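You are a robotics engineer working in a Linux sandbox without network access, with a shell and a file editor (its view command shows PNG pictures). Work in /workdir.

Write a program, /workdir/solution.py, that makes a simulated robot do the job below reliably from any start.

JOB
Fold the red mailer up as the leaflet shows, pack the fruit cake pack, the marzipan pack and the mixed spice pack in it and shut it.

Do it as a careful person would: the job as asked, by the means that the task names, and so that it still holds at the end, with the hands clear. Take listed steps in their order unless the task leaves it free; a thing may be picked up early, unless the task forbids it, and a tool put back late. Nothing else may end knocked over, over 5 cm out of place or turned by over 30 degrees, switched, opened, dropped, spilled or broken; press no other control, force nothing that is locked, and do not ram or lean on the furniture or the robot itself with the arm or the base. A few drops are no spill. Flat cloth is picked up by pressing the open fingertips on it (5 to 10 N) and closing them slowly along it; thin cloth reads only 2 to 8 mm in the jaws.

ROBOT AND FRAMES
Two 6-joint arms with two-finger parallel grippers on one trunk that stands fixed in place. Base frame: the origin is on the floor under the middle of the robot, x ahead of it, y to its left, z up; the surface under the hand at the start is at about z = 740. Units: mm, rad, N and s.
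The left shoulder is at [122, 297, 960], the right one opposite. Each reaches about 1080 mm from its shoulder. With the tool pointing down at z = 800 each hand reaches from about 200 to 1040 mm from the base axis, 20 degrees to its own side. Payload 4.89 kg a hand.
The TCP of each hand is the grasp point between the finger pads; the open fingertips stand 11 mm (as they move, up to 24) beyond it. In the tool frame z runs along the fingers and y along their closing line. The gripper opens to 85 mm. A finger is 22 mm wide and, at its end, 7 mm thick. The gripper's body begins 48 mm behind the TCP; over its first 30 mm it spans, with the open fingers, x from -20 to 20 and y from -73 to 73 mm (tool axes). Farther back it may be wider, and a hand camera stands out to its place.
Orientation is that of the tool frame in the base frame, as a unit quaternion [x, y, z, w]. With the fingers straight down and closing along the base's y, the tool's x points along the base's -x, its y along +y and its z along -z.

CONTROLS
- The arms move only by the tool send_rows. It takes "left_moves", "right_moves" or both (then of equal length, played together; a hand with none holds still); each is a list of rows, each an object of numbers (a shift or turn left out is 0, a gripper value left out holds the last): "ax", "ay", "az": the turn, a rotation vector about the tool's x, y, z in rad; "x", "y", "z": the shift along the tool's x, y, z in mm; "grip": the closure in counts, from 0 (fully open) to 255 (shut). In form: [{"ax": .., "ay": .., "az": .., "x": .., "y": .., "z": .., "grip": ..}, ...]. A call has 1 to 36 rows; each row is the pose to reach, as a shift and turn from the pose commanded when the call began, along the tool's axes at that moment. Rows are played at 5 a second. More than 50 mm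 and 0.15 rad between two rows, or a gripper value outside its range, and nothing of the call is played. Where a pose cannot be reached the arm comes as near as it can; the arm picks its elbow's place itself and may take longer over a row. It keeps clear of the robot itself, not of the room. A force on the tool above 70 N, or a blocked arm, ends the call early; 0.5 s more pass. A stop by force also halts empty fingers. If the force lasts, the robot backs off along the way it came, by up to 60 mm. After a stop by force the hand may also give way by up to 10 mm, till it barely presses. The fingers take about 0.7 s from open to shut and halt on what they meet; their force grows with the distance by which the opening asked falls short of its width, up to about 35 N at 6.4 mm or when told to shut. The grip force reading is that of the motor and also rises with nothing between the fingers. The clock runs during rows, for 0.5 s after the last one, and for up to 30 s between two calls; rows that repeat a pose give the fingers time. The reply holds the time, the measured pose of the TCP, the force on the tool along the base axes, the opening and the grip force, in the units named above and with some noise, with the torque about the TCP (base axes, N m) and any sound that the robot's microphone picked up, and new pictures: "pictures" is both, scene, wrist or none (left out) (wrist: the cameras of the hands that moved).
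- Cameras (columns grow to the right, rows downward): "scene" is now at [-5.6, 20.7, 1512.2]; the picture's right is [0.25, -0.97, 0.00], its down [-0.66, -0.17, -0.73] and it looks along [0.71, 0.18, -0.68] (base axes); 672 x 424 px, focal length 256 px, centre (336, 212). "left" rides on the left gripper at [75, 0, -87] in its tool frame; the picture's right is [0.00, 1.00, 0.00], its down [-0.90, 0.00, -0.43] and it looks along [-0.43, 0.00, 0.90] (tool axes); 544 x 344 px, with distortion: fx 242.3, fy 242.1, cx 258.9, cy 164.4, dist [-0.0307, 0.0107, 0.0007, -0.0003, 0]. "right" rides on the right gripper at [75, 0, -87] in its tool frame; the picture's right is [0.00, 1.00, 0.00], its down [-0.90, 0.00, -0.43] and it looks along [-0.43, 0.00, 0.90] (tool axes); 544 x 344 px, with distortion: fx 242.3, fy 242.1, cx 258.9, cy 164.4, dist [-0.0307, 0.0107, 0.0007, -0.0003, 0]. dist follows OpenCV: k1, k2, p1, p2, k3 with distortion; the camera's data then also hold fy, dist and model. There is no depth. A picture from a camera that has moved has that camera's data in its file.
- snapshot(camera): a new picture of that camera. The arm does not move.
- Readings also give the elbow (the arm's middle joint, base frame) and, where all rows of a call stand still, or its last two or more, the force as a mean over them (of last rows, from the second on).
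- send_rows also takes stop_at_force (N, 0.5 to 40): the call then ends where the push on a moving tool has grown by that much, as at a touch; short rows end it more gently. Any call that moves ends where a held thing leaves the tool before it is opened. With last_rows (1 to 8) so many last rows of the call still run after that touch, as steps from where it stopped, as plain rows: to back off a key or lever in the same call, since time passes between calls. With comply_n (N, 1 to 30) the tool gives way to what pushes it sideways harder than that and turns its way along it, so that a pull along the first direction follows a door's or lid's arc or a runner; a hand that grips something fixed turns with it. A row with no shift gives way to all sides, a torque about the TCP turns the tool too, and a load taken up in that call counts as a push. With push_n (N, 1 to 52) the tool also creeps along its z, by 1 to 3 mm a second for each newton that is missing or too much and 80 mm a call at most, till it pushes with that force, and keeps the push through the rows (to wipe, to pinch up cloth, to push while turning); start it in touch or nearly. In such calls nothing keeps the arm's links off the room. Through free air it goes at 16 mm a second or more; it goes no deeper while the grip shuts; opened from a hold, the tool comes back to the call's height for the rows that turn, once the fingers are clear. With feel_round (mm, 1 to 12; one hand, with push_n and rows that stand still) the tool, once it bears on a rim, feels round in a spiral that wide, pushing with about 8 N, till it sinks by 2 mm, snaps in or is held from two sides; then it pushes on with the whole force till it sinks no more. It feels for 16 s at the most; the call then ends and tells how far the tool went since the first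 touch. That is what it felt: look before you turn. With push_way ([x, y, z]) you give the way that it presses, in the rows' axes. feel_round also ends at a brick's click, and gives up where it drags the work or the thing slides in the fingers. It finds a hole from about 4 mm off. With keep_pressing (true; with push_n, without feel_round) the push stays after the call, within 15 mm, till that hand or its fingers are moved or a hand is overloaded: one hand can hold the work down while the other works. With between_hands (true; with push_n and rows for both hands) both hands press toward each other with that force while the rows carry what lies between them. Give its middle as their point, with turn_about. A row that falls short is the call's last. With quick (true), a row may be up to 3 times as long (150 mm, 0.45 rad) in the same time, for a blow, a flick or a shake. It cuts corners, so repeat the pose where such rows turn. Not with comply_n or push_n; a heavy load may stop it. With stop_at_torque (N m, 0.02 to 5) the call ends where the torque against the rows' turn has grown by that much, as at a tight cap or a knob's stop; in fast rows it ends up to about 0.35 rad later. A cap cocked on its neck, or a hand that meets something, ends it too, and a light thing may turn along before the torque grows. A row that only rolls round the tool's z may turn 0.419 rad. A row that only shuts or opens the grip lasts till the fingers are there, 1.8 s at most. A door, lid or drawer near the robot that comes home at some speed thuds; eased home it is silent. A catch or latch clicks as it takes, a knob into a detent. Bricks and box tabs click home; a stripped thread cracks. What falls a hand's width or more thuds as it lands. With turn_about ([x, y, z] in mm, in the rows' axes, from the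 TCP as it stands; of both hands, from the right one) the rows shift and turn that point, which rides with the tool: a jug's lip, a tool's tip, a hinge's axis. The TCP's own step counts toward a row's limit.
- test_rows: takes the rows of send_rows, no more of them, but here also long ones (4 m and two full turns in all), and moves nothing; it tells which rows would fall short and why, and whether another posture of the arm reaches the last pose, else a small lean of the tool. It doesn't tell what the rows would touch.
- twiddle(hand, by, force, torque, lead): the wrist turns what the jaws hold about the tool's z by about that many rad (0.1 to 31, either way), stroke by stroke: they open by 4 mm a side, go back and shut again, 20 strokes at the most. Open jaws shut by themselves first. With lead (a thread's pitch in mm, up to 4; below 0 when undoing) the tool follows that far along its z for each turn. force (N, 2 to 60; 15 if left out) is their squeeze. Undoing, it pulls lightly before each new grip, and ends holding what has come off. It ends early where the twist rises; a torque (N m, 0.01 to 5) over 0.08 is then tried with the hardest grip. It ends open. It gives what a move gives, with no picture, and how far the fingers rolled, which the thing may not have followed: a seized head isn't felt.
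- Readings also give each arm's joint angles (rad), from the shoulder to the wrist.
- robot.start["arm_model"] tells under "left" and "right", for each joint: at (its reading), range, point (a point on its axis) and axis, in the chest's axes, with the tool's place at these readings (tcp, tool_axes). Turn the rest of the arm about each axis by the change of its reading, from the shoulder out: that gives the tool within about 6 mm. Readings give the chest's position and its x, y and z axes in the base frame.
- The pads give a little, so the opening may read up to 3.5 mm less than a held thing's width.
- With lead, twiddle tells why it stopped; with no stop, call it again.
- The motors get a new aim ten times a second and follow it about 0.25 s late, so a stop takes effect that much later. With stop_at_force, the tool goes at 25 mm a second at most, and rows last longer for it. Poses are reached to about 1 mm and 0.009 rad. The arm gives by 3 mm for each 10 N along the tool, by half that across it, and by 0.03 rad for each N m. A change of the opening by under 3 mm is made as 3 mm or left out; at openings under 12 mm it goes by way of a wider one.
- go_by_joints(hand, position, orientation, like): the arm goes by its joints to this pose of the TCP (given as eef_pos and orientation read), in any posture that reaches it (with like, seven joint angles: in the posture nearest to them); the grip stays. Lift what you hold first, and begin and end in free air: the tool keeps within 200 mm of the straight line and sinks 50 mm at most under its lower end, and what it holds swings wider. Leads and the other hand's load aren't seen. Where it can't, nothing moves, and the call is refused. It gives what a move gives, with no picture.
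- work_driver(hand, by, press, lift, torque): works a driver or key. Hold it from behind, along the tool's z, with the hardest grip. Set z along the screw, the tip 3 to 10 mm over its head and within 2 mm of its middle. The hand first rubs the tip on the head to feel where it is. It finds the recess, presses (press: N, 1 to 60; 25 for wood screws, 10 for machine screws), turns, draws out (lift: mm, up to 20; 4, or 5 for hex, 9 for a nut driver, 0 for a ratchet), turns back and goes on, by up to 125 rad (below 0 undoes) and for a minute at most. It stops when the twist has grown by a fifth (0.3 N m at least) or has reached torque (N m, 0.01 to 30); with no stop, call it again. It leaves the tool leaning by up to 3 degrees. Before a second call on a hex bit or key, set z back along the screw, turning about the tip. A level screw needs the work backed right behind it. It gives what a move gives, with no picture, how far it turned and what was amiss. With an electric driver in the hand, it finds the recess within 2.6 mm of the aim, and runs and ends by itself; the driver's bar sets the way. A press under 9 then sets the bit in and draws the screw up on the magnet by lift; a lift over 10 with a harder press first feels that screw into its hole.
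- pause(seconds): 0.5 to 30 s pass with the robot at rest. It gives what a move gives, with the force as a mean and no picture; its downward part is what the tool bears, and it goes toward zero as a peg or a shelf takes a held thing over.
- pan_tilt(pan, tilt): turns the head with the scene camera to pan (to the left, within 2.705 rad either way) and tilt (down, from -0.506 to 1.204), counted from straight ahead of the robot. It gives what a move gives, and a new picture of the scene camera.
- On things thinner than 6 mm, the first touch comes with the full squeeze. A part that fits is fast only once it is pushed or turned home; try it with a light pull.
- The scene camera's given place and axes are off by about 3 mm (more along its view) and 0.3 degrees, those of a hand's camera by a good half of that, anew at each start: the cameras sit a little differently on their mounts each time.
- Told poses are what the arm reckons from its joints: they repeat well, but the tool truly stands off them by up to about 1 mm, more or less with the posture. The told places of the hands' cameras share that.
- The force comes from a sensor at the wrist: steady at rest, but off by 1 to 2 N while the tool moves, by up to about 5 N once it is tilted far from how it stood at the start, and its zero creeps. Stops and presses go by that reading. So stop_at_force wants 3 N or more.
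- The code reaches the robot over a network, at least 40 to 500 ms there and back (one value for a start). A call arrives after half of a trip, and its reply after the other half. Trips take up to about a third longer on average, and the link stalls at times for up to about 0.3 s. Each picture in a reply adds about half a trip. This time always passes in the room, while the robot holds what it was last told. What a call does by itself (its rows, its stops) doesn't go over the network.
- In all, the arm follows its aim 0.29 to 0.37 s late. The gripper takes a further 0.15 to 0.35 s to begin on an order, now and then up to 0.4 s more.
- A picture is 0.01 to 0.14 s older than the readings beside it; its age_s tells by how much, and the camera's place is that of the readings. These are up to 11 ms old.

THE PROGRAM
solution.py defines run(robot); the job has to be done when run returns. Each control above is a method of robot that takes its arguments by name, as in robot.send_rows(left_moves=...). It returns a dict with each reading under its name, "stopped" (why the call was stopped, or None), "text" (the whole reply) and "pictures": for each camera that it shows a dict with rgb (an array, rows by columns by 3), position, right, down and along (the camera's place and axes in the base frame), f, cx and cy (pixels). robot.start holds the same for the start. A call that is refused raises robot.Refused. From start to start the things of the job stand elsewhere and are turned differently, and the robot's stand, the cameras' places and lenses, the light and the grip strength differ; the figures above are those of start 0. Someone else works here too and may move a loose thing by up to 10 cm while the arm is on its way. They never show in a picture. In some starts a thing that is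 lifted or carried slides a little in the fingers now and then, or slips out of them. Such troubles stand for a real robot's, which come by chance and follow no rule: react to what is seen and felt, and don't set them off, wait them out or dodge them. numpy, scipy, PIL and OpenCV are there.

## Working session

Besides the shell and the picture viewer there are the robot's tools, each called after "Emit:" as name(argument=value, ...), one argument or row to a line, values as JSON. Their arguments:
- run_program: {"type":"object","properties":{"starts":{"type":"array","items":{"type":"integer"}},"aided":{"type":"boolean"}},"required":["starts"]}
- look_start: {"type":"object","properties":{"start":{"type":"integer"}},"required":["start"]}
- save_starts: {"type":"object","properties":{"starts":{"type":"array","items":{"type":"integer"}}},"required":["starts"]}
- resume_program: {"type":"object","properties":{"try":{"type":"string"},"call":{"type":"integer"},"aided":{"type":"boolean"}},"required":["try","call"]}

Start 0 reads:
time_s: 0.0
left_eef_pos: [593.2, 537.3, 1056.0]
left_orientation: [0.0, 1.0, 0.0, 0.001]
left_ft_force: [0.0, 0.0, 0.0]
left_ft_torque: [0.0, 0.0, 0.0]
left_gripper_width: 85.2
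left_finger_force: 0.1
left_joint angles: [-0.464, 0.108, 0.0, 1.679, 1.789, 1.569, -0.466]
left_elbow: [104.1, 433.9, 1382.0]
right_eef_pos: [587.8, -106.2, 1034.3]
right_orientation: [-0.001, 1.0, 0.0, 0.001]
right_ft_force: [0.0, 0.0, 0.0]
right_ft_torque: [0.0, 0.0, 0.0]
right_gripper_width: 85.2
right_finger_force: 0.2
right_joint angles: [0.318, 0.281, 0.0, 1.527, 1.81, 1.573, 0.314]
right_elbow: [170.0, -377.0, 1368.1]
chest position: [-0.0, -0.0, 960.0]
chest axes: [[1.0, 0.0, 0.0], [0.0, 1.0, 0.0], [0.0, 0.0, 1.0]]
head pan, tilt: [0.253, 0.747]
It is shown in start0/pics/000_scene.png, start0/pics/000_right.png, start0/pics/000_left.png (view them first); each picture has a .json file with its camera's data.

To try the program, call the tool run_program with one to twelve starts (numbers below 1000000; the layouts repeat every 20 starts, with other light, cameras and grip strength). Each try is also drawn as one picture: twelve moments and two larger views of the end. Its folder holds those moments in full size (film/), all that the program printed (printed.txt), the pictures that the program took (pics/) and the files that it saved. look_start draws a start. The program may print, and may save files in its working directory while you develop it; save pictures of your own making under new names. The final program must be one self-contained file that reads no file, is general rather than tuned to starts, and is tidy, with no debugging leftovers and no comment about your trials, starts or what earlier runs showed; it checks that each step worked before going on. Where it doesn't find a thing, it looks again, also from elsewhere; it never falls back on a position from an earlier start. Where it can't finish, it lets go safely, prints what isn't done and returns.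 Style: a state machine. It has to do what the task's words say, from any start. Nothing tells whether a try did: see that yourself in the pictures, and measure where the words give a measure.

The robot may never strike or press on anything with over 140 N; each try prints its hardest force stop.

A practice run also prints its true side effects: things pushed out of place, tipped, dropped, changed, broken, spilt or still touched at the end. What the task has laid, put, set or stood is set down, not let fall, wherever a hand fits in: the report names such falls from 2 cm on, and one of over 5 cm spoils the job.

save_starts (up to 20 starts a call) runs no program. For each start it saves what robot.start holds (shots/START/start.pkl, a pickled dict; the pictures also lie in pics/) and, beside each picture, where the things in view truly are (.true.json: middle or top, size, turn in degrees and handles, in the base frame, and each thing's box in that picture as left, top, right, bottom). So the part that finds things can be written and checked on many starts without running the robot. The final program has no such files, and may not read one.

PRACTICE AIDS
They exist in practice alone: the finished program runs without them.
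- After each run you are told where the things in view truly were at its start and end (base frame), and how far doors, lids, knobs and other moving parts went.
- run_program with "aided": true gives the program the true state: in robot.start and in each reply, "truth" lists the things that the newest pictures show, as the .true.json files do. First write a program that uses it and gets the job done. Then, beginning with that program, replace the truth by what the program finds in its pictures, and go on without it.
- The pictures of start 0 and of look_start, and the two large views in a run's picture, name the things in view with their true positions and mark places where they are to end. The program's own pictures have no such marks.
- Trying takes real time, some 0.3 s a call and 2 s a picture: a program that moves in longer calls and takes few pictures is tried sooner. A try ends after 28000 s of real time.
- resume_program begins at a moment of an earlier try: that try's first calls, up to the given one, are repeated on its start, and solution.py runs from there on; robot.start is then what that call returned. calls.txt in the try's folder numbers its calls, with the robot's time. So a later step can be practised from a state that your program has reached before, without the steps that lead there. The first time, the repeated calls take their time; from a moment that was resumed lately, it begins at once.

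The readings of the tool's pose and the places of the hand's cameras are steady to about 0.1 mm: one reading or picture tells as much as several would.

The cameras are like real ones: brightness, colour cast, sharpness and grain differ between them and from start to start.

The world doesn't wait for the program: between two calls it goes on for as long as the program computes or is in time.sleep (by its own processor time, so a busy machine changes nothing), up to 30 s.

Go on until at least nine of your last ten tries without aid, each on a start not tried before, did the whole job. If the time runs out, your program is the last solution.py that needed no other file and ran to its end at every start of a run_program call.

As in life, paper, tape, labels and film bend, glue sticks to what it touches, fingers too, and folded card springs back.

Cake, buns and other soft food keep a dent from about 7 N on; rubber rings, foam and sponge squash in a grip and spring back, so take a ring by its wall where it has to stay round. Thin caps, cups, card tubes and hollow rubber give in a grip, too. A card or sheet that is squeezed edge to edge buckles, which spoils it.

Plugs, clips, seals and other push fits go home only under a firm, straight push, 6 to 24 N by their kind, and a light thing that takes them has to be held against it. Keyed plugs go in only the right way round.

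```bash
cd /workdir; ls -laR . | head -50; cat start0/pics/*.json; nproc; free -g; python3 -V
```

```text
.:
total 16
drwxr-xr-x  4 agent agent 4096 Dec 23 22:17 .
drwxr-xr-x 22 root  root  4096 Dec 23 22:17 ..
drwxr-xr-x  2 agent agent 4096 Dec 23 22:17 pics
drwxr-xr-x  3 agent agent 4096 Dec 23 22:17 start0

./pics:
total 8
drwxr-xr-x 2 agent agent 4096 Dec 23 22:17 .
drwxr-xr-x 4 agent agent 4096 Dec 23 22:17 ..

./start0:
total 12
drwxr-xr-x 3 agent agent 4096 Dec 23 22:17 .
drwxr-xr-x 4 agent agent 4096 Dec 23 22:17 ..
drwxr-xr-x 2 agent agent 4096 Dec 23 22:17 pics

./start0/pics:
total 944
drwxr-xr-x 2 agent agent   4096 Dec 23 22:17 .
drwxr-xr-x 3 agent agent   4096 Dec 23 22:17 ..
-rw-r--r-- 1 agent agent    271 Jan  1  1970 000_left.json
-rw-r--r-- 1 agent agent 298977 Jan  1  1970 000_left.png
-rw-r--r-- 1 agent agent    274 Jan  1  1970 000_right.json
-rw-r--r-- 1 agent agent 256338 Jan  1  1970 000_right.png
-rw-r--r-- 1 agent agent    193 Jan  1  1970 000_scene.json
-rw-r--r-- 1 agent agent 388096 Jan  1  1970 000_scene.png
{"position": [517.9, 538.6, 1142.2], "right": [0.0005, 1.0, -0.0012], "down": [0.9019, 0.0001, 0.432], "along": [0.432, -0.0012, -0.9019], "f": 242.3, "cx": 258.9, "cy": 164.4, "fy": 242.1, "dist": [-0.0307, 0.0107, 0.0007, -0.0003, 0], "model": "radial", "age_s": 0.043}{"position": [512.8, -106.7, 1120.8], "right": [-0.0017, 1.0, -0.001], "down": [0.9019, 0.0021, 0.4318], "along": [0.4318, -0.0003, -0.9019], "f": 242.3, "cx": 258.9, "cy": 164.4, "fy": 242.1, "dist": [-0.0307, 0.0107, 0.0007, -0.0003, 0], "model": "radial", "age_s": 0.046}{"position": [-5.6, 20.7, 1512.2], "right": [0.2496, -0.9683, 0.0], "down": [-0.6574, -0.1695, -0.7343], "along": [0.711, 0.1833, -0.6789], "f": 256.4, "cx": 336.0, "cy": 212.0, "age_s": 0.037}2
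               total        used        free      shared  buff/cache   available
Mem:               3           0           3           0           0           3
Swap:              0           0           0
Python 3.13.15
```

View /workdir/start0/pics/000_scene.png

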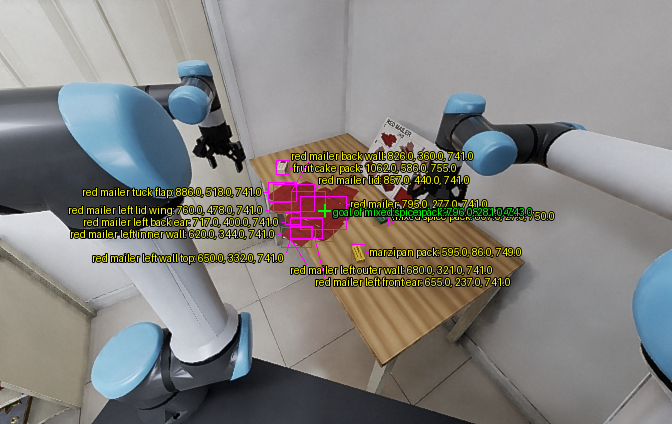

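View /workdir/start0/pics/000_right.png

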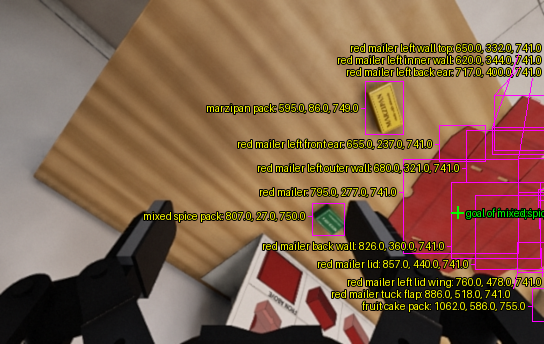

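View /workdir/start0/pics/000_left.png

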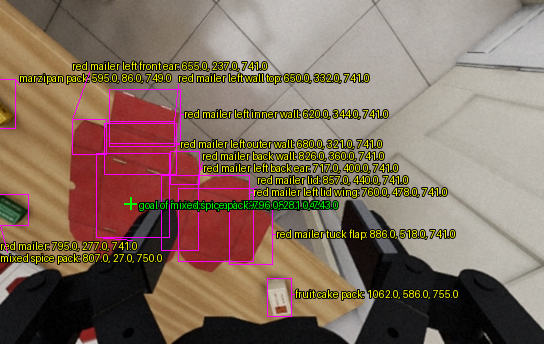

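Emit:
save_starts(
  starts=[0,1,2,3,4,5,6,7,8,9,10,11,12,13,14,15,16,17,18,19],
)

```text
shots/0: start.pkl, pics/000_scene.true.json, pics/000_right.true.json, pics/000_left.true.json
shots/1: start.pkl, pics/000_scene.true.json, pics/000_right.true.json, pics/000_left.true.json
shots/2: start.pkl, pics/000_scene.true.json, pics/000_right.true.json, pics/000_left.true.json
shots/3: start.pkl, pics/000_scene.true.json, pics/000_right.true.json, pics/000_left.true.json
shots/4: start.pkl, pics/000_scene.true.json, pics/000_right.true.json, pics/000_left.true.json
shots/5: start.pkl, pics/000_scene.true.json, pics/000_right.true.json, pics/000_left.true.json
shots/6: start.pkl, pics/000_scene.true.json, pics/000_right.true.json, pics/000_left.true.json
shots/7: start.pkl, pics/000_scene.true.json, pics/000_right.true.json, pics/000_left.true.json
shots/8: start.pkl, pics/000_scene.true.json, pics/000_right.true.json, pics/000_left.true.json
shots/9: start.pkl, pics/000_scene.true.json, pics/000_right.true.json, pics/000_left.true.json
shots/10: start.pkl, pics/000_scene.true.json, pics/000_right.true.json, pics/000_left.true.json
shots/11: start.pkl, pics/000_scene.true.json, pics/000_right.true.json, pics/000_left.true.json
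shots/12: start.pkl, pics/000_scene.true.json, pics/000_right.true.json, pics/000_left.true.json
shots/13: start.pkl, pics/000_scene.true.json, pics/000_right.true.json, pics/000_left.true.json
shots/14: start.pkl, pics/000_scene.true.json, pics/000_right.true.json, pics/000_left.true.json
shots/15: start.pkl, pics/000_scene.true.json, pics/000_right.true.json, pics/000_left.true.json
shots/16: start.pkl, pics/000_scene.true.json, pics/000_right.true.json, pics/000_left.true.json
shots/17: start.pkl, pics/000_scene.true.json, pics/000_right.true.json, pics/000_left.true.json
shots/18: start.pkl, pics/000_scene.true.json, pics/000_right.true.json, pics/000_left.true.json
shots/19: start.pkl, pics/000_scene.true.json, pics/000_right.true.json, pics/000_left.true.json
```

```bash
cd /workdir; ls -R shots | head -30; ls pics | head; cat shots/0/pics/000_scene.true.json; pip list 2>/dev/null
```

```text
shots:
0
1
10
11
12
13
14
15
16
17
18
19
2
3
4
5
6
7
8
9

shots/0:
pics
start.pkl

shots/0/pics:
000_left.json
000_left.png
000_left.true.json
{"time_s": 0.0, "things": [{"name": "red mailer", "centre": [795.0, 277.0, 741.0], "size": [186.0, 118.0, 3.0], "yaw": -21.0, "tilt": 0, "foot_top_z": [740.0, 743.0], "box": [300, 196, 346, 229]}, {"name": "fruit cake pack", "centre": [1062.0, 586.0, 755.0], "size": [96.0, 44.0, 30.0], "yaw": -169.0, "tilt": 0, "foot_top_z": [740.0, 770.0], "box": [276, 160, 289, 174]}, {"name": "red mailer inside", "top": [796.0, 281.0, 743.0], "size": [142.0, 91.0], "yaw": -21.0}, {"name": "marzipan pack", "centre": [595.0, 86.0, 749.0], "size": [72.0, 34.0, 18.0], "yaw": -151.0, "tilt": 0, "foot_top_z": [740.0, 758.0], "box": [351, 244, 365, 263]}, {"name": "mixed spice pack", "centre": [807.0, 27.0, 750.0], "size": [56.0, 36.0, 20.0], "yaw": -136.0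, "tilt": 0, "foot_top_z": [740.0, 760.0], "box": [373, 211, 388, 225]}, {"name": "red mailer left lid wing", "centre": [760.0, 478.0, 741.0], "handles": [[747.0, 497.0, 741.0]], "moves": "turns", "axis": [0.36, 0.93, 0.0], "pivot": [779.0, 468.0, 741.0], "now": 0.0, "shut_open": [90.0, 0.0], "box": [269, 202, 291, 213]}, {"name": "red mailer left back ear", "centre": [717.0, 400.0, 741.0], "handles": [[696.0, 403.0, 741.0]], "moves": "turns", "axis": [0.36, 0.93, 0.0], "pivot": [742.0, 392.0, 741.0], "now": 0.0, "shut_open": [90.0, 0.0], "box": [285, 212, 300, 224]}, {"name": "red mailer left inner wall", "centre": [620.0, 344.0, 741.0], "handles": [[601.0, 351.0, 741.0]], "moves": "turns", "axis": [0.36, 0.93, 0.0], "pivot": [647.0, 333.0, 741.0], "now": -0.0, "shut_open": [90.0, 0.0], "box": [281, 227, 311, 247]}, {"name": "red mailer left wall top", "centre": [650.0, 332.0, 741.0], "moves": "turns", "axis": [0.36, 0.93, 0.0], "pivot": [653.0, 331.0, 741.0], "now": -0.0, "shut_open": [90.0, 0.0], "box": [290, 226, 312, 239]}, {"name": "red mailer left outer wall", "centre": [680.0, 321.0, 741.0], "moves": "turns", "axis": [0.36, 0.93, 0.0], "pivot": [707.0, 310.0, 741.0], "now": -0.0, "shut_open": [90.0, 0.0], "box": [290, 218, 322, 238]}, {"name": "red mailer lid", "centre": [857.0, 440.0, 741.0], "moves": "turns", "axis": [0.93, -0.36, 0.0], "pivot": [836.0, 387.0, 741.0], "now": -0.0, "shut_open": [90.0, 0.0], "box": [273, 184, 314, 211]}, {"name": "red mailer back wall", "centre": [826.0, 360.0, 741.0], "moves": "turns", "axis": [0.93, -0.36, 0.0], "pivot": [816.0, 332.0, 741.0], "now": -0.0, "shut_open": [90.0, 0.0], "box": [291, 191, 325, 217]}, {"name": "red mailer tuck flap", "centre": [886.0, 518.0, 741.0], "handles": [[892.0, 534.0, 741.0]], "moves": "turns",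 "axis": [0.93, -0.36, 0.0], "pivot": [877.0, 494.0, 741.0], "now": -0.0, "shut_open": [90.0, 0.0], "box": [268, 182, 296, 201]}, {"name": "red mailer left front ear", "centre": [655.0, 237.0, 741.0], "handles": [[637.0, 249.0, 741.0]], "moves": "turns", "axis": [0.36, 0.93, 0.0], "pivot": [679.0, 226.0, 741.0], "now": -0.0, "shut_open": [90.0, 0.0], "box": [315, 229, 333, 241]}]}
```

```bash
cd /workdir; python3 - <<'E'
import json,pickle
for c in ['scene','left','right']:
    d=json.load(open(f'shots/0/pics/000_{c}.true.json'))
    print(c)
    for t in d['things']: print('  ',t)
s=pickle.load(open('shots/0/start.pkl','rb'))
for k,v in s.items():
    if k!='pictures': print(k,v)
print({k:{a:(b.shape if a=='rgb' else b) for a,b in v.items()} for k,v in s['pictures'].items()})
E
python3 -c "import numpy,scipy,cv2,PIL;print(numpy.__version__,scipy.__version__,cv2.__version__,PIL.__version__)"; python3 -c "import matplotlib"; python3 -c "import mujoco"
```

```text
scene
   {'name': 'red mailer', 'centre': [795.0, 277.0, 741.0], 'size': [186.0, 118.0, 3.0], 'yaw': -21.0, 'tilt': 0, 'foot_top_z': [740.0, 743.0], 'box': [300, 196, 346, 229]}
   {'name': 'fruit cake pack', 'centre': [1062.0, 586.0, 755.0], 'size': [96.0, 44.0, 30.0], 'yaw': -169.0, 'tilt': 0, 'foot_top_z': [740.0, 770.0], 'box': [276, 160, 289, 174]}
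   {'name': 'red mailer inside', 'top': [796.0, 281.0, 743.0], 'size': [142.0, 91.0], 'yaw': -21.0}
   {'name': 'marzipan pack', 'centre': [595.0, 86.0, 749.0], 'size': [72.0, 34.0, 18.0], 'yaw': -151.0, 'tilt': 0, 'foot_top_z': [740.0, 758.0], 'box': [351, 244, 365, 263]}
   {'name': 'mixed spice pack', 'centre': [807.0, 27.0, 750.0], 'size': [56.0, 36.0, 20.0], 'yaw': -136.0, 'tilt': 0, 'foot_top_z': [740.0, 760.0], 'box': [373, 211, 388, 225]}
   {'name': 'red mailer left lid wing', 'centre': [760.0, 478.0, 741.0], 'handles': [[747.0, 497.0, 741.0]], 'moves': 'turns', 'axis': [0.36, 0.93, 0.0], 'pivot': [779.0, 468.0, 741.0], 'now': 0.0, 'shut_open': [90.0, 0.0], 'box': [269, 202, 291, 213]}
   {'name': 'red mailer left back ear', 'centre': [717.0, 400.0, 741.0], 'handles': [[696.0, 403.0, 741.0]], 'moves': 'turns', 'axis': [0.36, 0.93, 0.0], 'pivot': [742.0, 392.0, 741.0], 'now': 0.0, 'shut_open': [90.0, 0.0], 'box': [285, 212, 300, 224]}
   {'name': 'red mailer left inner wall', 'centre': [620.0, 344.0, 741.0], 'handles': [[601.0, 351.0, 741.0]], 'moves': 'turns', 'axis': [0.36, 0.93, 0.0], 'pivot': [647.0, 333.0, 741.0], 'now': -0.0, 'shut_open': [90.0, 0.0], 'box': [281, 227, 311, 247]}
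   {'name': 'red mailer left wall top', 'centre': [650.0, 332.0, 741.0], 'moves': 'turns', 'axis': [0.36, 0.93, 0.0], 'pivot': [653.0, 331.0, 741.0], 'now': -0.0, 'shut_open': [90.0, 0.0], 'box': [290, 226, 312, 239]}
   {'name': 'red mailer left outer wall', 'centre': [680.0, 321.0, 741.0], 'moves': 'turns', 'axis': [0.36, 0.93, 0.0], 'pivot': [707.0, 310.0, 741.0], 'now': -0.0, 'shut_open': [90.0, 0.0], 'box': [290, 218, 322, 238]}
   {'name': 'red mailer lid', 'centre': [857.0, 440.0, 741.0], 'moves': 'turns', 'axis': [0.93, -0.36, 0.0], 'pivot': [836.0, 387.0, 741.0], 'now': -0.0, 'shut_open': [90.0, 0.0], 'box': [273, 184, 314, 211]}
   {'name': 'red mailer back wall', 'centre': [826.0, 360.0, 741.0], 'moves': 'turns', 'axis': [0.93, -0.36, 0.0], 'pivot': [816.0, 332.0, 741.0], 'now': -0.0, 'shut_open': [90.0, 0.0], 'box': [291, 191, 325, 217]}
   {'name': 'red mailer tuck flap', 'centre': [886.0, 518.0, 741.0], 'handles': [[892.0, 534.0, 741.0]], 'moves': 'turns', 'axis': [0.93, -0.36, 0.0], 'pivot': [877.0, 494.0, 741.0], 'now': -0.0, 'shut_open': [90.0, 0.0], 'box': [268, 182, 296, 201]}
   {'name': 'red mailer left front ear', 'centre': [655.0, 237.0, 741.0], 'handles': [[637.0, 249.0, 741.0]], 'moves': 'turns', 'axis': [0.36, 0.93, 0.0], 'pivot': [679.0, 226.0, 741.0], 'now': -0.0, 'shut_open': [90.0, 0.0], 'box': [315, 229, 333, 241]}
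left
   {'name': 'red mailer', 'centre': [795.0, 277.0, 741.0], 'size': [186.0, 118.0, 3.0], 'yaw': -21.0, 'tilt': 0, 'foot_top_z': [740.0, 743.0], 'box': [96, 153, 169, 237]}
   {'name': 'fruit cake pack', 'centre': [1062.0, 586.0, 755.0], 'size': [96.0, 44.0, 30.0], 'yaw': -169.0, 'tilt': 0, 'foot_top_z': [740.0, 770.0], 'box': [267, 278, 291, 316]}
   {'name': 'red mailer inside', 'top': [796.0, 281.0, 743.0], 'size': [142.0, 91.0], 'yaw': -21.0}
   {'name': 'marzipan pack', 'centre': [595.0, 86.0, 749.0], 'size': [72.0, 34.0, 18.0], 'yaw': -151.0, 'tilt': 0, 'foot_top_z': [740.0, 758.0], 'box': [-30, 79, 15, 128]}
   {'name': 'mixed spice pack', 'centre': [807.0, 27.0, 750.0], 'size': [56.0, 36.0, 20.0], 'yaw': -136.0, 'tilt': 0, 'foot_top_z': [740.0, 760.0], 'box': [-14, 194, 28, 225]}
   {'name': 'red mailer left lid wing', 'centre': [760.0, 478.0, 741.0], 'handles': [[747.0, 497.0, 741.0]], 'moves': 'turns', 'axis': [0.36, 0.93, 0.0], 'pivot': [779.0, 468.0, 741.0], 'now': 0.0, 'shut_open': [90.0, 0.0], 'box': [198, 175, 249, 204]}
   {'name': 'red mailer left back ear', 'centre': [717.0, 400.0, 741.0], 'handles': [[696.0, 403.0, 741.0]], 'moves': 'turns', 'axis': [0.36, 0.93, 0.0], 'pivot': [742.0, 392.0, 741.0], 'now': 0.0, 'shut_open': [90.0, 0.0], 'box': [170, 151, 199, 184]}
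   {'name': 'red mailer left inner wall', 'centre': [620.0, 344.0, 741.0], 'handles': [[601.0, 351.0, 741.0]], 'moves': 'turns', 'axis': [0.36, 0.93, 0.0], 'pivot': [647.0, 333.0, 741.0], 'now': -0.0, 'shut_open': [90.0, 0.0], 'box': [109, 89, 180, 143]}
   {'name': 'red mailer left wall top', 'centre': [650.0, 332.0, 741.0], 'moves': 'turns', 'axis': [0.36, 0.93, 0.0], 'pivot': [653.0, 331.0, 741.0], 'now': -0.0, 'shut_open': [90.0, 0.0], 'box': [109, 121, 174, 146]}
   {'name': 'red mailer left outer wall', 'centre': [680.0, 321.0, 741.0], 'moves': 'turns', 'axis': [0.36, 0.93, 0.0], 'pivot': [707.0, 310.0, 741.0], 'now': -0.0, 'shut_open': [90.0, 0.0], 'box': [104, 123, 176, 174]}
   {'name': 'red mailer lid', 'centre': [857.0, 440.0, 741.0], 'moves': 'turns', 'axis': [0.93, -0.36, 0.0], 'pivot': [836.0, 387.0, 741.0], 'now': -0.0, 'shut_open': [90.0, 0.0], 'box': [178, 188, 253, 261]}
   {'name': 'red mailer back wall', 'centre': [826.0, 360.0, 741.0], 'moves': 'turns', 'axis': [0.93, -0.36, 0.0], 'pivot': [816.0, 332.0, 741.0], 'now': -0.0, 'shut_open': [90.0, 0.0], 'box': [161, 175, 198, 250]}
   {'name': 'red mailer tuck flap', 'centre': [886.0, 518.0, 741.0], 'handles': [[892.0, 534.0, 741.0]], 'moves': 'turns', 'axis': [0.93, -0.36, 0.0], 'pivot': [877.0, 494.0, 741.0], 'now': -0.0, 'shut_open': [90.0, 0.0], 'box': [229, 207, 272, 264]}
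   {'name': 'red mailer left front ear', 'centre': [655.0, 237.0, 741.0], 'handles': [[637.0, 249.0, 741.0]], 'moves': 'turns', 'axis': [0.36, 0.93, 0.0], 'pivot': [679.0, 226.0, 741.0], 'now': -0.0, 'shut_open': [90.0, 0.0], 'box': [72, 119, 106, 154]}
right
   {'name': 'red mailer', 'centre': [795.0, 277.0, 741.0], 'size': [186.0, 118.0, 3.0], 'yaw': -21.0, 'tilt': 0, 'foot_top_z': [740.0, 743.0], 'box': [403, 159, 518, 253]}
   {'name': 'fruit cake pack', 'centre': [1062.0, 586.0, 755.0], 'size': [96.0, 44.0, 30.0], 'yaw': -169.0, 'tilt': 0, 'foot_top_z': [740.0, 770.0], 'box': [532, 288, 548, 321]}
   {'name': 'red mailer inside', 'top': [796.0, 281.0, 743.0], 'size': [142.0, 91.0], 'yaw': -21.0}
   {'name': 'marzipan pack', 'centre': [595.0, 86.0, 749.0], 'size': [72.0, 34.0, 18.0], 'yaw': -151.0, 'tilt': 0, 'foot_top_z': [740.0, 758.0], 'box': [365, 81, 403, 134]}
   {'name': 'mixed spice pack', 'centre': [807.0, 27.0, 750.0], 'size': [56.0, 36.0, 20.0], 'yaw': -136.0, 'tilt': 0, 'foot_top_z': [740.0, 760.0], 'box': [312, 203, 344, 235]}
   {'name': 'red mailer left lid wing', 'centre': [760.0, 478.0, 741.0], 'handles': [[747.0, 497.0, 741.0]], 'moves': 'turns', 'axis': [0.36, 0.93, 0.0], 'pivot': [779.0, 468.0, 741.0], 'now': 0.0, 'shut_open': [90.0, 0.0], 'box': [538, 189, 547, 200]}
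   {'name': 'red mailer left back ear', 'centre': [717.0, 400.0, 741.0], 'handles': [[696.0, 403.0, 741.0]], 'moves': 'turns', 'axis': [0.36, 0.93, 0.0], 'pivot': [742.0, 392.0, 741.0], 'now': 0.0, 'shut_open': [90.0, 0.0], 'box': [518, 158, 547, 192]}
   {'name': 'red mailer left inner wall', 'centre': [620.0, 344.0, 741.0], 'handles': [[601.0, 351.0, 741.0]], 'moves': 'turns', 'axis': [0.36, 0.93, 0.0], 'pivot': [647.0, 333.0, 741.0], 'now': -0.0, 'shut_open': [90.0, 0.0], 'box': [494, 95, 547, 150]}
   {'name': 'red mailer left wall top', 'centre': [650.0, 332.0, 741.0], 'moves': 'turns', 'axis': [0.36, 0.93, 0.0], 'pivot': [653.0, 331.0, 741.0], 'now': -0.0, 'shut_open': [90.0, 0.0], 'box': [492, 127, 545, 154]}
   {'name': 'red mailer left outer wall', 'centre': [680.0, 321.0, 741.0], 'moves': 'turns', 'axis': [0.36, 0.93, 0.0], 'pivot': [707.0, 310.0, 741.0], 'now': -0.0, 'shut_open': [90.0, 0.0], 'box': [466, 130, 545, 182]}
   {'name': 'red mailer lid', 'centre': [857.0, 440.0, 741.0], 'moves': 'turns', 'axis': [0.93, -0.36, 0.0], 'pivot': [836.0, 387.0, 741.0], 'now': -0.0, 'shut_open': [90.0, 0.0], 'box': [475, 195, 547, 269]}
   {'name': 'red mailer back wall', 'centre': [826.0, 360.0, 741.0], 'moves': 'turns', 'axis': [0.93, -0.36, 0.0], 'pivot': [816.0, 332.0, 741.0], 'now': -0.0, 'shut_open': [90.0, 0.0], 'box': [451, 182, 540, 258]}
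   {'name': 'red mailer tuck flap', 'centre': [886.0, 518.0, 741.0], 'handles': [[892.0, 534.0, 741.0]], 'moves': 'turns', 'axis': [0.93, -0.36, 0.0], 'pivot': [877.0, 494.0, 741.0], 'now': -0.0, 'shut_open': [90.0, 0.0], 'box': [517, 242, 547, 272]}
   {'name': 'red mailer left front ear', 'centre': [655.0, 237.0, 741.0], 'handles': [[637.0, 249.0, 741.0]], 'moves': 'turns', 'axis': [0.36, 0.93, 0.0], 'pivot': [679.0, 226.0, 741.0], 'now': -0.0, 'shut_open': [90.0, 0.0], 'box': [439, 125, 485, 161]}
stopped None
text time_s: 0.0
left_eef_pos: [593.2, 537.3, 1056.0]
left_orientation: [0.0, 1.0, 0.0, 0.001]
left_ft_force: [0.0, 0.0, 0.0]
left_ft_torque: [0.0, 0.0, 0.0]
left_gripper_width: 85.2
left_finger_force: 0.1
left_joint angles: [-0.464, 0.108, 0.0, 1.679, 1.789, 1.569, -0.466]
left_elbow: [104.1, 433.9, 1382.0]
right_eef_pos: [587.8, -106.2, 1034.3]
right_orientation: [-0.001, 1.0, 0.0, 0.001]
right_ft_force: [0.0, 0.0, 0.0]
right_ft_torque: [0.0, 0.0, 0.0]
right_gripper_width: 85.2
right_finger_force: 0.2
right_joint angles: [0.318, 0.281, 0.0, 1.527, 1.81, 1.573, 0.314]
right_elbow: [170.0, -377.0, 1368.1]
chest position: [-0.0, -0.0, 960.0]
chest axes: [[1.0, 0.0, 0.0], [0.0, 1.0, 0.0], [0.0, 0.0, 1.0]]
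head pan, tilt: [0.253, 0.747]
time_s 0.0
left_eef_pos [593.2, 537.3, 1056.0]
left_orientation [0.0, 1.0, 0.0, 0.001]
left_ft_force [0.0, 0.0, 0.0]
left_ft_torque [0.0, 0.0, 0.0]
left_gripper_width 85.2
left_finger_force 0.1
left_joint angles [-0.464, 0.108, 0.0, 1.679, 1.789, 1.569, -0.466]
left_elbow [104.1, 433.9, 1382.0]
right_eef_pos [587.8, -106.2, 1034.3]
right_orientation [-0.001, 1.0, 0.0, 0.001]
right_ft_force [0.0, 0.0, 0.0]
right_ft_torque [0.0, 0.0, 0.0]
right_gripper_width 85.2
right_finger_force 0.2
right_joint angles [0.318, 0.281, 0.0, 1.527, 1.81, 1.573, 0.314]
right_elbow [170.0, -377.0, 1368.1]
chest position [-0.0, -0.0, 960.0]
chest axes [[1.0, 0.0, 0.0], [0.0, 1.0, 0.0], [0.0, 0.0, 1.0]]
head pan, tilt [0.253, 0.747]
arm_model {'left': {'at': [-0.46496, 0.10891, 0.0, 1.67953, 1.78914, 1.56975, -0.4653], 'range': [[-2.96706, 2.96706], [-1.65806, 1.95477], [0.0, 0.0], [0.03491, 2.86234], [-1.15192, 4.76475], [-2.96706, 2.96706], [-3.05433, 3.05433]], 'point': [[60.0, 420.0, 0.0], [121.9, 296.7, 0.0], [121.9, 296.7, 0.0], [104.4, 434.4, 422.5], [446.5, 606.1, 337.9], [503.5, 492.6, 337.9], [593.0, 537.4, 238.0]], 'axis': [[0.0, 0.0, -1.0], [-0.4484, 0.8938, 0.0], [0.0, 0.0, 0.0], [-0.4484, 0.8938, 0.0], [0.4484, -0.8938, 0.0], [0.8938, 0.4484, 0.0007], [-0.0011, 0.0006, 1.0]], 'slides': [False, False, False, False, False, False, False], 'tcp': [593.1, 537.3, 95.9], 'tool_axes': [[-1.0, 0.0003, -0.0011], [0.0003, 1.0, -0.0006], [0.0011, -0.0006, -1.0]]}, 'right': {'at': [0.31678, 0.2817, 0.0, 1.52646, 1.80921, 1.57184, 0.31503], 'range': [[-2.96706, 2.96706], [-1.65806, 1.95477], [0.0, 0.0], [0.03491, 2.86234], [-1.15192, 4.76475], [-2.96706, 2.96706], [-3.05433, 3.05433]], 'point': [[60.0, -420.0, 0.0], [17.0, -288.9, 0.0], [17.0, -288.9, 0.0], [170.1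, -376.5, 408.3], [532.1, -257.8, 316.1], [492.5, -137.1, 316.1], [587.7, -106.1, 216.2]], 'axis': [[0.0, 0.0, 1.0], [-0.3116, 0.9502, 0.0], [0.0, 0.0, 0.0], [-0.3116, 0.9502, 0.0], [0.3116, -0.9502, 0.0], [-0.9502, -0.3116, -0.001], [0.0013, -0.0007, -1.0]], 'slides': [False, False, False, False, False, False, False], 'tcp': [587.9, -106.2, 74.2], 'tool_axes': [[-1.0, -0.0019, -0.0013], [-0.0019, 1.0, -0.0007], [0.0013, -0.0007, -1.0]]}}
{'scene': {'position': array([  -5.6,   20.7, 1512.2]), 'right': array([ 0.2496, -0.9683,  0.    ]), 'down': array([-0.6574, -0.1695, -0.7343]), 'along': array([ 0.711 ,  0.1833, -0.6789]), 'f': 256.4, 'cx': 336.0, 'cy': 212.0, 'age_s': 0.037, 'rgb': (424, 672, 3)}, 'right': {'position': array([ 512.8, -106.7, 1120.8]), 'right': array([-0.0017,  1.    , -0.001 ]), 'down': array([0.9019, 0.0021, 0.4318]), 'along': array([ 4.318e-01, -3.000e-04, -9.019e-01]), 'f': 242.3, 'cx': 258.9, 'cy': 164.4, 'fy': 242.1, 'dist': array([-0.0307,  0.0107,  0.0007, -0.0003,  0.    ]), 'model': 'radial', 'age_s': 0.046, 'rgb': (344, 544, 3)}, 'left': {'position': array([ 517.9,  538.6, 1142.2]), 'right': array([ 5.0e-04,  1.0e+00, -1.2e-03]), 'down': array([9.019e-01, 1.000e-04, 4.320e-01]), 'along': array([ 0.432 , -0.0012, -0.9019]), 'f': 242.3, 'cx': 258.9, 'cy': 164.4, 'fy': 242.1, 'dist': array([-0.0307,  0.0107,  0.0007, -0.0003,  0.    ]), 'model': 'radial', 'age_s': 0.043, 'rgb': (344, 544, 3)}}
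2.3.5 1.16.1 4.12.0 12.3.0Traceback (most recent call last):
  File "<string>", line 1, in <module>
    import matplotlib
ModuleNotFoundError: No module named 'matplotlib'
```

Emit:
look_start(
  start=1,
)

```text
time_s: 0.0
left_eef_pos: [599.6, 452.7, 1077.2]
left_orientation: [0.0, 1.0, 0.0, 0.0]
left_ft_force: [0.0, 0.0, 0.0]
left_ft_torque: [0.0, 0.0, 0.0]
left_gripper_width: 85.1
left_finger_force: 0.1
left_joint angles: [-0.312, 0.087, 0.0, 1.648, 1.735, 1.571, -0.312]
left_elbow: [97.0, 424.8, 1383.0]
right_eef_pos: [560.0, -21.9, 1066.2]
right_orientation: [0.001, 1.0, 0.001, 0.0]
right_ft_force: [0.0, 0.0, 0.0]
right_ft_torque: [0.0, 0.0, 0.0]
right_gripper_width: 85.1
right_finger_force: 0.0
right_joint angles: [0.461, 0.328, 0.0, 1.382, 1.71, 1.569, 0.463]
right_elbow: [179.2, -353.2, 1362.2]
chest position: [-0.1, -0.2, 959.9]
chest axes: [[1.0, -0.0004, 0.0], [0.0004, 1.0, 0.0], [0.0, 0.0, 1.0]]
head pan, tilt: [0.377, 0.782]
pictures: runs/002_start1/pics/000_scene.png, runs/002_start1/pics/000_right.png, runs/002_start1/pics/000_left.png
```

```bash
cd /workdir; python3 -c "import mujoco; print(mujoco.__version__)"; python3 - <<'E'
import json,pickle
import numpy as np
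for i in range(20):
    T={}
    for c in ['scene','left','right']:
        d=json.load(open(f'shots/{i}/pics/000_{c}.true.json'))
        for t in d['things']: T[t['name']]=t
    s=pickle.load(open(f'shots/{i}/start.pkl','rb'))
    print(i,'L',s['left_eef_pos'],'R',s['right_eef_pos'],s['head pan, tilt'])
    for n,t in T.items():
        if 'size' in t: print('    ',n,t.get('centre',t.get('top')),t['size'],t['yaw'])
    print('    ',[n for n,t in T.items() if 'size' not in t][:12] if i<3 else '')
E
```

```text
3.10.0
0 L [593.2, 537.3, 1056.0] R [587.8, -106.2, 1034.3] [0.253, 0.747]
     red mailer [795.0, 277.0, 741.0] [186.0, 118.0, 3.0] -21.0
     fruit cake pack [1062.0, 586.0, 755.0] [96.0, 44.0, 30.0] -169.0
     red mailer inside [796.0, 281.0, 743.0] [142.0, 91.0] -21.0
     marzipan pack [595.0, 86.0, 749.0] [72.0, 34.0, 18.0] -151.0
     mixed spice pack [807.0, 27.0, 750.0] [56.0, 36.0, 20.0] -136.0
     ['red mailer left lid wing', 'red mailer left back ear', 'red mailer left inner wall', 'red mailer left wall top', 'red mailer left outer wall', 'red mailer lid', 'red mailer back wall', 'red mailer tuck flap', 'red mailer left front ear']
1 L [599.6, 452.7, 1077.2] R [560.0, -21.9, 1066.2] [0.377, 0.782]
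     red mailer [826.0, 331.0, 741.0] [186.0, 118.0, 3.0] -30.0
     fruit cake pack [763.0, 662.0, 755.0] [96.0, 44.0, 30.0] 138.0
     red mailer inside [828.0, 335.0, 743.0] [142.0, 91.0] -30.0
     marzipan pack [669.0, 51.0, 749.0] [72.0, 34.0, 18.0] -53.0
     mixed spice pack [891.0, 15.0, 750.0] [56.0, 36.0, 20.0] 153.0
     ['red mailer left inner wall', 'red mailer left wall top', 'red mailer left outer wall', 'red mailer left front ear', 'red mailer left back ear', 'red mailer left lid wing', 'red mailer front wall', 'red mailer back wall']
2 L [475.7, 408.1, 1046.3] R [559.5, -33.9, 992.0] [0.372, 0.778]
     red mailer [762.0, 316.0, 741.0] [186.0, 118.0, 3.0] -56.0
     fruit cake pack [695.0, 690.0, 755.0] [96.0, 44.0, 30.0] 133.0
     red mailer inside [765.0, 319.0, 743.0] [142.0, 91.0] -56.0
     marzipan pack [930.0, -14.0, 749.0] [72.0, 34.0, 18.0] -88.0
     mixed spice pack [661.0, -1.0, 750.0] [56.0, 36.0, 20.0] -169.0
     ['red mailer left front ear', 'red mailer left inner wall', 'red mailer left wall top', 'red mailer left outer wall', 'red mailer right front ear', 'red mailer front wall', 'red mailer left back ear', 'red mailer right inner wall', 'red mailer right wall top', 'red mailer right outer wall']
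3 L [434.3, 479.2, 1048.5] R [641.5, -81.4, 1003.9] [0.328, 0.749]
     red mailer [741.0, 312.0, 741.0] [186.0, 118.0, 3.0] -70.0
     fruit cake pack [850.0, 771.0, 755.0] [96.0, 44.0, 30.0] -26.0
     red mailer inside [745.0, 313.0, 743.0] [142.0, 91.0] -70.0
     marzipan pack [705.0, -71.0, 749.0] [72.0, 34.0, 18.0] -158.0
     mixed spice pack [764.0, 38.0, 750.0] [56.0, 36.0, 20.0] -70.0
     
4 L [627.5, 406.6, 973.6] R [559.3, -37.2, 1063.4] [0.227, 0.7]
     red mailer [912.0, 280.0, 741.0] [186.0, 118.0, 3.0] 106.0
     fruit cake pack [794.0, 687.0, 755.0] [96.0, 44.0, 30.0] -163.0
     red mailer inside [909.0, 279.0, 743.0] [142.0, 91.0] 106.0
     marzipan pack [899.0, -90.0, 749.0] [72.0, 34.0, 18.0] -139.0
     mixed spice pack [812.0, -54.0, 750.0] [56.0, 36.0, 20.0] 17.0
     
5 L [574.1, 525.9, 1075.0] R [559.9, 0.7, 1005.5] [0.291, 0.75]
     red mailer [778.0, 294.0, 741.0] [186.0, 118.0, 3.0] -119.0
     fruit cake pack [725.0, 669.0, 755.0] [96.0, 44.0, 30.0] -52.0
     red mailer inside [782.0, 292.0, 743.0] [142.0, 91.0] -119.0
     marzipan pack [819.0, 70.0, 749.0] [72.0, 34.0, 18.0] 72.0
     mixed spice pack [782.0, -7.0, 750.0] [56.0, 36.0, 20.0] 173.0
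     
6 L [591.4, 490.6, 1012.9] R [558.2, -50.3, 982.2] [0.36, 0.75]
     red mailer [747.0, 296.0, 741.0] [186.0, 118.0, 3.0] -58.0
     fruit cake pack [741.0, 609.0, 755.0] [96.0, 44.0, 30.0] 31.0
     red mailer inside [751.0, 298.0, 743.0] [142.0, 91.0] -58.0
     marzipan pack [695.0, 4.0, 749.0] [72.0, 34.0, 18.0] -84.0
     mixed spice pack [1021.0, 125.0, 750.0] [56.0, 36.0, 20.0] 134.0
     
7 L [465.7, 405.9, 1020.7] R [559.3, -41.5, 974.7] [0.311, 0.822]
     red mailer [723.0, 275.0, 741.0] [186.0, 118.0, 3.0] -156.0
     fruit cake pack [933.0, 521.0, 755.0] [96.0, 44.0, 30.0] 163.0
     red mailer inside [725.0, 272.0, 743.0] [142.0, 91.0] -156.0
     marzipan pack [487.0, 111.0, 749.0] [72.0, 34.0, 18.0] 3.0
     mixed spice pack [635.0, -28.0, 750.0] [56.0, 36.0, 20.0] -24.0
     
8 L [513.3, 339.3, 1072.4] R [621.1, -126.1, 1036.4] [0.223, 0.745]
     red mailer [872.0, 251.0, 741.0] [186.0, 118.0, 3.0] 30.0
     fruit cake pack [963.0, 487.0, 755.0] [96.0, 44.0, 30.0] 11.0
     red mailer inside [870.0, 254.0, 743.0] [142.0, 91.0] 30.0
     marzipan pack [649.0, 47.0, 749.0] [72.0, 34.0, 18.0] 157.0
     mixed spice pack [765.0, 13.0, 750.0] [56.0, 36.0, 20.0] 22.0
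     
9 L [470.9, 500.9, 1014.5] R [558.7, -48.7, 1017.5] [0.351, 0.784]
     red mailer [774.0, 333.0, 741.0] [186.0, 118.0, 3.0] 180.0
     fruit cake pack [796.0, 608.0, 755.0] [96.0, 44.0, 30.0] 11.0
     red mailer inside [774.0, 329.0, 743.0] [142.0, 91.0] 180.0
     marzipan pack [631.0, 66.0, 749.0] [72.0, 34.0, 18.0] 81.0
     mixed spice pack [733.0, 4.0, 750.0] [56.0, 36.0, 20.0] 159.0
     
10 L [421.3, 433.3, 1034.7] R [560.6, 2.3, 994.8] [0.449, 0.789]
     red mailer [734.0, 381.0, 741.0] [186.0, 118.0, 3.0] -97.0
     fruit cake pack [698.0, 713.0, 755.0] [96.0, 44.0, 30.0] 86.0
     red mailer inside [738.0, 381.0, 743.0] [142.0, 91.0] -97.0
     marzipan pack [806.0, 63.0, 749.0] [72.0, 34.0, 18.0] 26.0
     mixed spice pack [666.0, 43.0, 750.0] [56.0, 36.0, 20.0] -84.0
     
11 L [599.9, 414.6, 997.9] R [542.7, -140.2, 972.4] [0.225, 0.801]
     red mailer [900.0, 211.0, 741.0] [186.0, 118.0, 3.0] 79.0
     fruit cake pack [949.0, 473.0, 755.0] [96.0, 44.0, 30.0] 109.0
     red mailer inside [896.0, 212.0, 743.0] [142.0, 91.0] 79.0
     marzipan pack [659.0, 7.0, 749.0] [72.0, 34.0, 18.0] -54.0
     mixed spice pack [506.0, -68.0, 750.0] [56.0, 36.0, 20.0] 105.0
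     
12 L [455.5, 427.5, 1056.2] R [615.9, -20.4, 989.4] [0.298, 0.759]
     red mailer [774.0, 317.0, 741.0] [186.0, 118.0, 3.0] -96.0
     fruit cake pack [832.0, 610.0, 755.0] [96.0, 44.0, 30.0] -155.0
     red mailer inside [778.0, 316.0, 743.0] [142.0, 91.0] -96.0
     marzipan pack [702.0, -6.0, 749.0] [72.0, 34.0, 18.0] 88.0
     mixed spice pack [840.0, -66.0, 750.0] [56.0, 36.0, 20.0] 47.0
     
13 L [628.1, 470.7, 1024.9] R [642.4, -68.6, 1001.6] [0.213, 0.78]
     red mailer [792.0, 306.0, 741.0] [186.0, 118.0, 3.0] -159.0
     fruit cake pack [1033.0, 548.0, 755.0] [96.0, 44.0, 30.0] 62.0
     red mailer inside [793.0, 303.0, 743.0] [142.0, 91.0] -159.0
     marzipan pack [560.0, 98.0, 749.0] [72.0, 34.0, 18.0] 39.0
     mixed spice pack [696.0, 11.0, 750.0] [56.0, 36.0, 20.0] -68.0
     
14 L [457.7, 428.2, 995.4] R [559.1, -46.1, 1023.9] [0.265, 0.78]
     red mailer [819.0, 316.0, 741.0] [186.0, 118.0, 3.0] -151.0
     fruit cake pack [909.0, 534.0, 755.0] [96.0, 44.0, 30.0] -121.0
     red mailer inside [821.0, 312.0, 743.0] [142.0, 91.0] -151.0
     marzipan pack [589.0, 142.0, 749.0] [72.0, 34.0, 18.0] 91.0
     mixed spice pack [695.0, 70.0, 750.0] [56.0, 36.0, 20.0] -174.0
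     
15 L [551.8, 412.8, 1023.9] R [557.4, -58.7, 1060.2] [0.213, 0.77]
     red mailer [785.0, 315.0, 741.0] [186.0, 118.0, 3.0] -105.0
     fruit cake pack [1023.0, 483.0, 755.0] [96.0, 44.0, 30.0] -63.0
     red mailer inside [789.0, 314.0, 743.0] [142.0, 91.0] -105.0
     marzipan pack [548.0, 98.0, 749.0] [72.0, 34.0, 18.0] -162.0
     mixed spice pack [572.0, -119.0, 750.0] [56.0, 36.0, 20.0] 132.0
     
16 L [547.2, 467.8, 1032.5] R [560.7, 19.2, 1027.7] [0.377, 0.763]
     red mailer [787.0, 350.0, 741.0] [186.0, 118.0, 3.0] -76.0
     fruit cake pack [763.0, 731.0, 755.0] [96.0, 44.0, 30.0] -132.0
     red mailer inside [791.0, 351.0, 743.0] [142.0, 91.0] -76.0
     marzipan pack [735.0, -83.0, 749.0] [72.0, 34.0, 18.0] -39.0
     mixed spice pack [820.0, 69.0, 750.0] [56.0, 36.0, 20.0] -29.0
     
17 L [454.5, 404.4, 1037.5] R [555.5, -76.3, 1074.6] [0.269, 0.75]
     red mailer [780.0, 335.0, 741.0] [186.0, 118.0, 3.0] 151.0
     fruit cake pack [736.0, 669.0, 755.0] [96.0, 44.0, 30.0] -105.0
     red mailer inside [778.0, 332.0, 743.0] [142.0, 91.0] 151.0
     marzipan pack [913.0, -13.0, 749.0] [72.0, 34.0, 18.0] 43.0
     mixed spice pack [751.0, 19.0, 750.0] [56.0, 36.0, 20.0] -161.0
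     
18 L [479.6, 413.3, 989.0] R [554.0, -84.9, 1071.8] [0.241, 0.735]
     red mailer [794.0, 299.0, 741.0] [186.0, 118.0, 3.0] -143.0
     fruit cake pack [1037.0, 453.0, 755.0] [96.0, 44.0, 30.0] -23.0
     red mailer inside [797.0, 295.0, 743.0] [142.0, 91.0] -143.0
     marzipan pack [631.0, 27.0, 749.0] [72.0, 34.0, 18.0] -56.0
     mixed spice pack [760.0, 42.0, 750.0] [56.0, 36.0, 20.0] 117.0
     
19 L [572.6, 404.8, 1043.2] R [550.6, -102.3, 1055.8] [0.368, 0.766]
     red mailer [719.0, 222.0, 741.0] [186.0, 118.0, 3.0] -71.0
     fruit cake pack [822.0, 714.0, 755.0] [96.0, 44.0, 30.0] 179.0
     red mailer inside [723.0, 223.0, 743.0] [142.0, 91.0] -71.0
     marzipan pack [919.0, 52.0, 749.0] [72.0, 34.0, 18.0] 20.0
     mixed spice pack [663.0, -5.0, 750.0] [56.0, 36.0, 20.0] -107.0
     
```

```bash
cd /workdir; python3 - <<'E'
import pickle, numpy as np
from PIL import Image
ims=[]
for i in range(20):
    s=pickle.load(open(f'shots/{i}/start.pkl','rb'))
    ims.append(s['pictures']['scene']['rgb'][60:360,150:550])
rows=[np.hstack(ims[r*4:r*4+4]) for r in range(5)]
Image.fromarray(np.vstack(rows)).save('m_scene.png')
E
```

```text
(no output)
```

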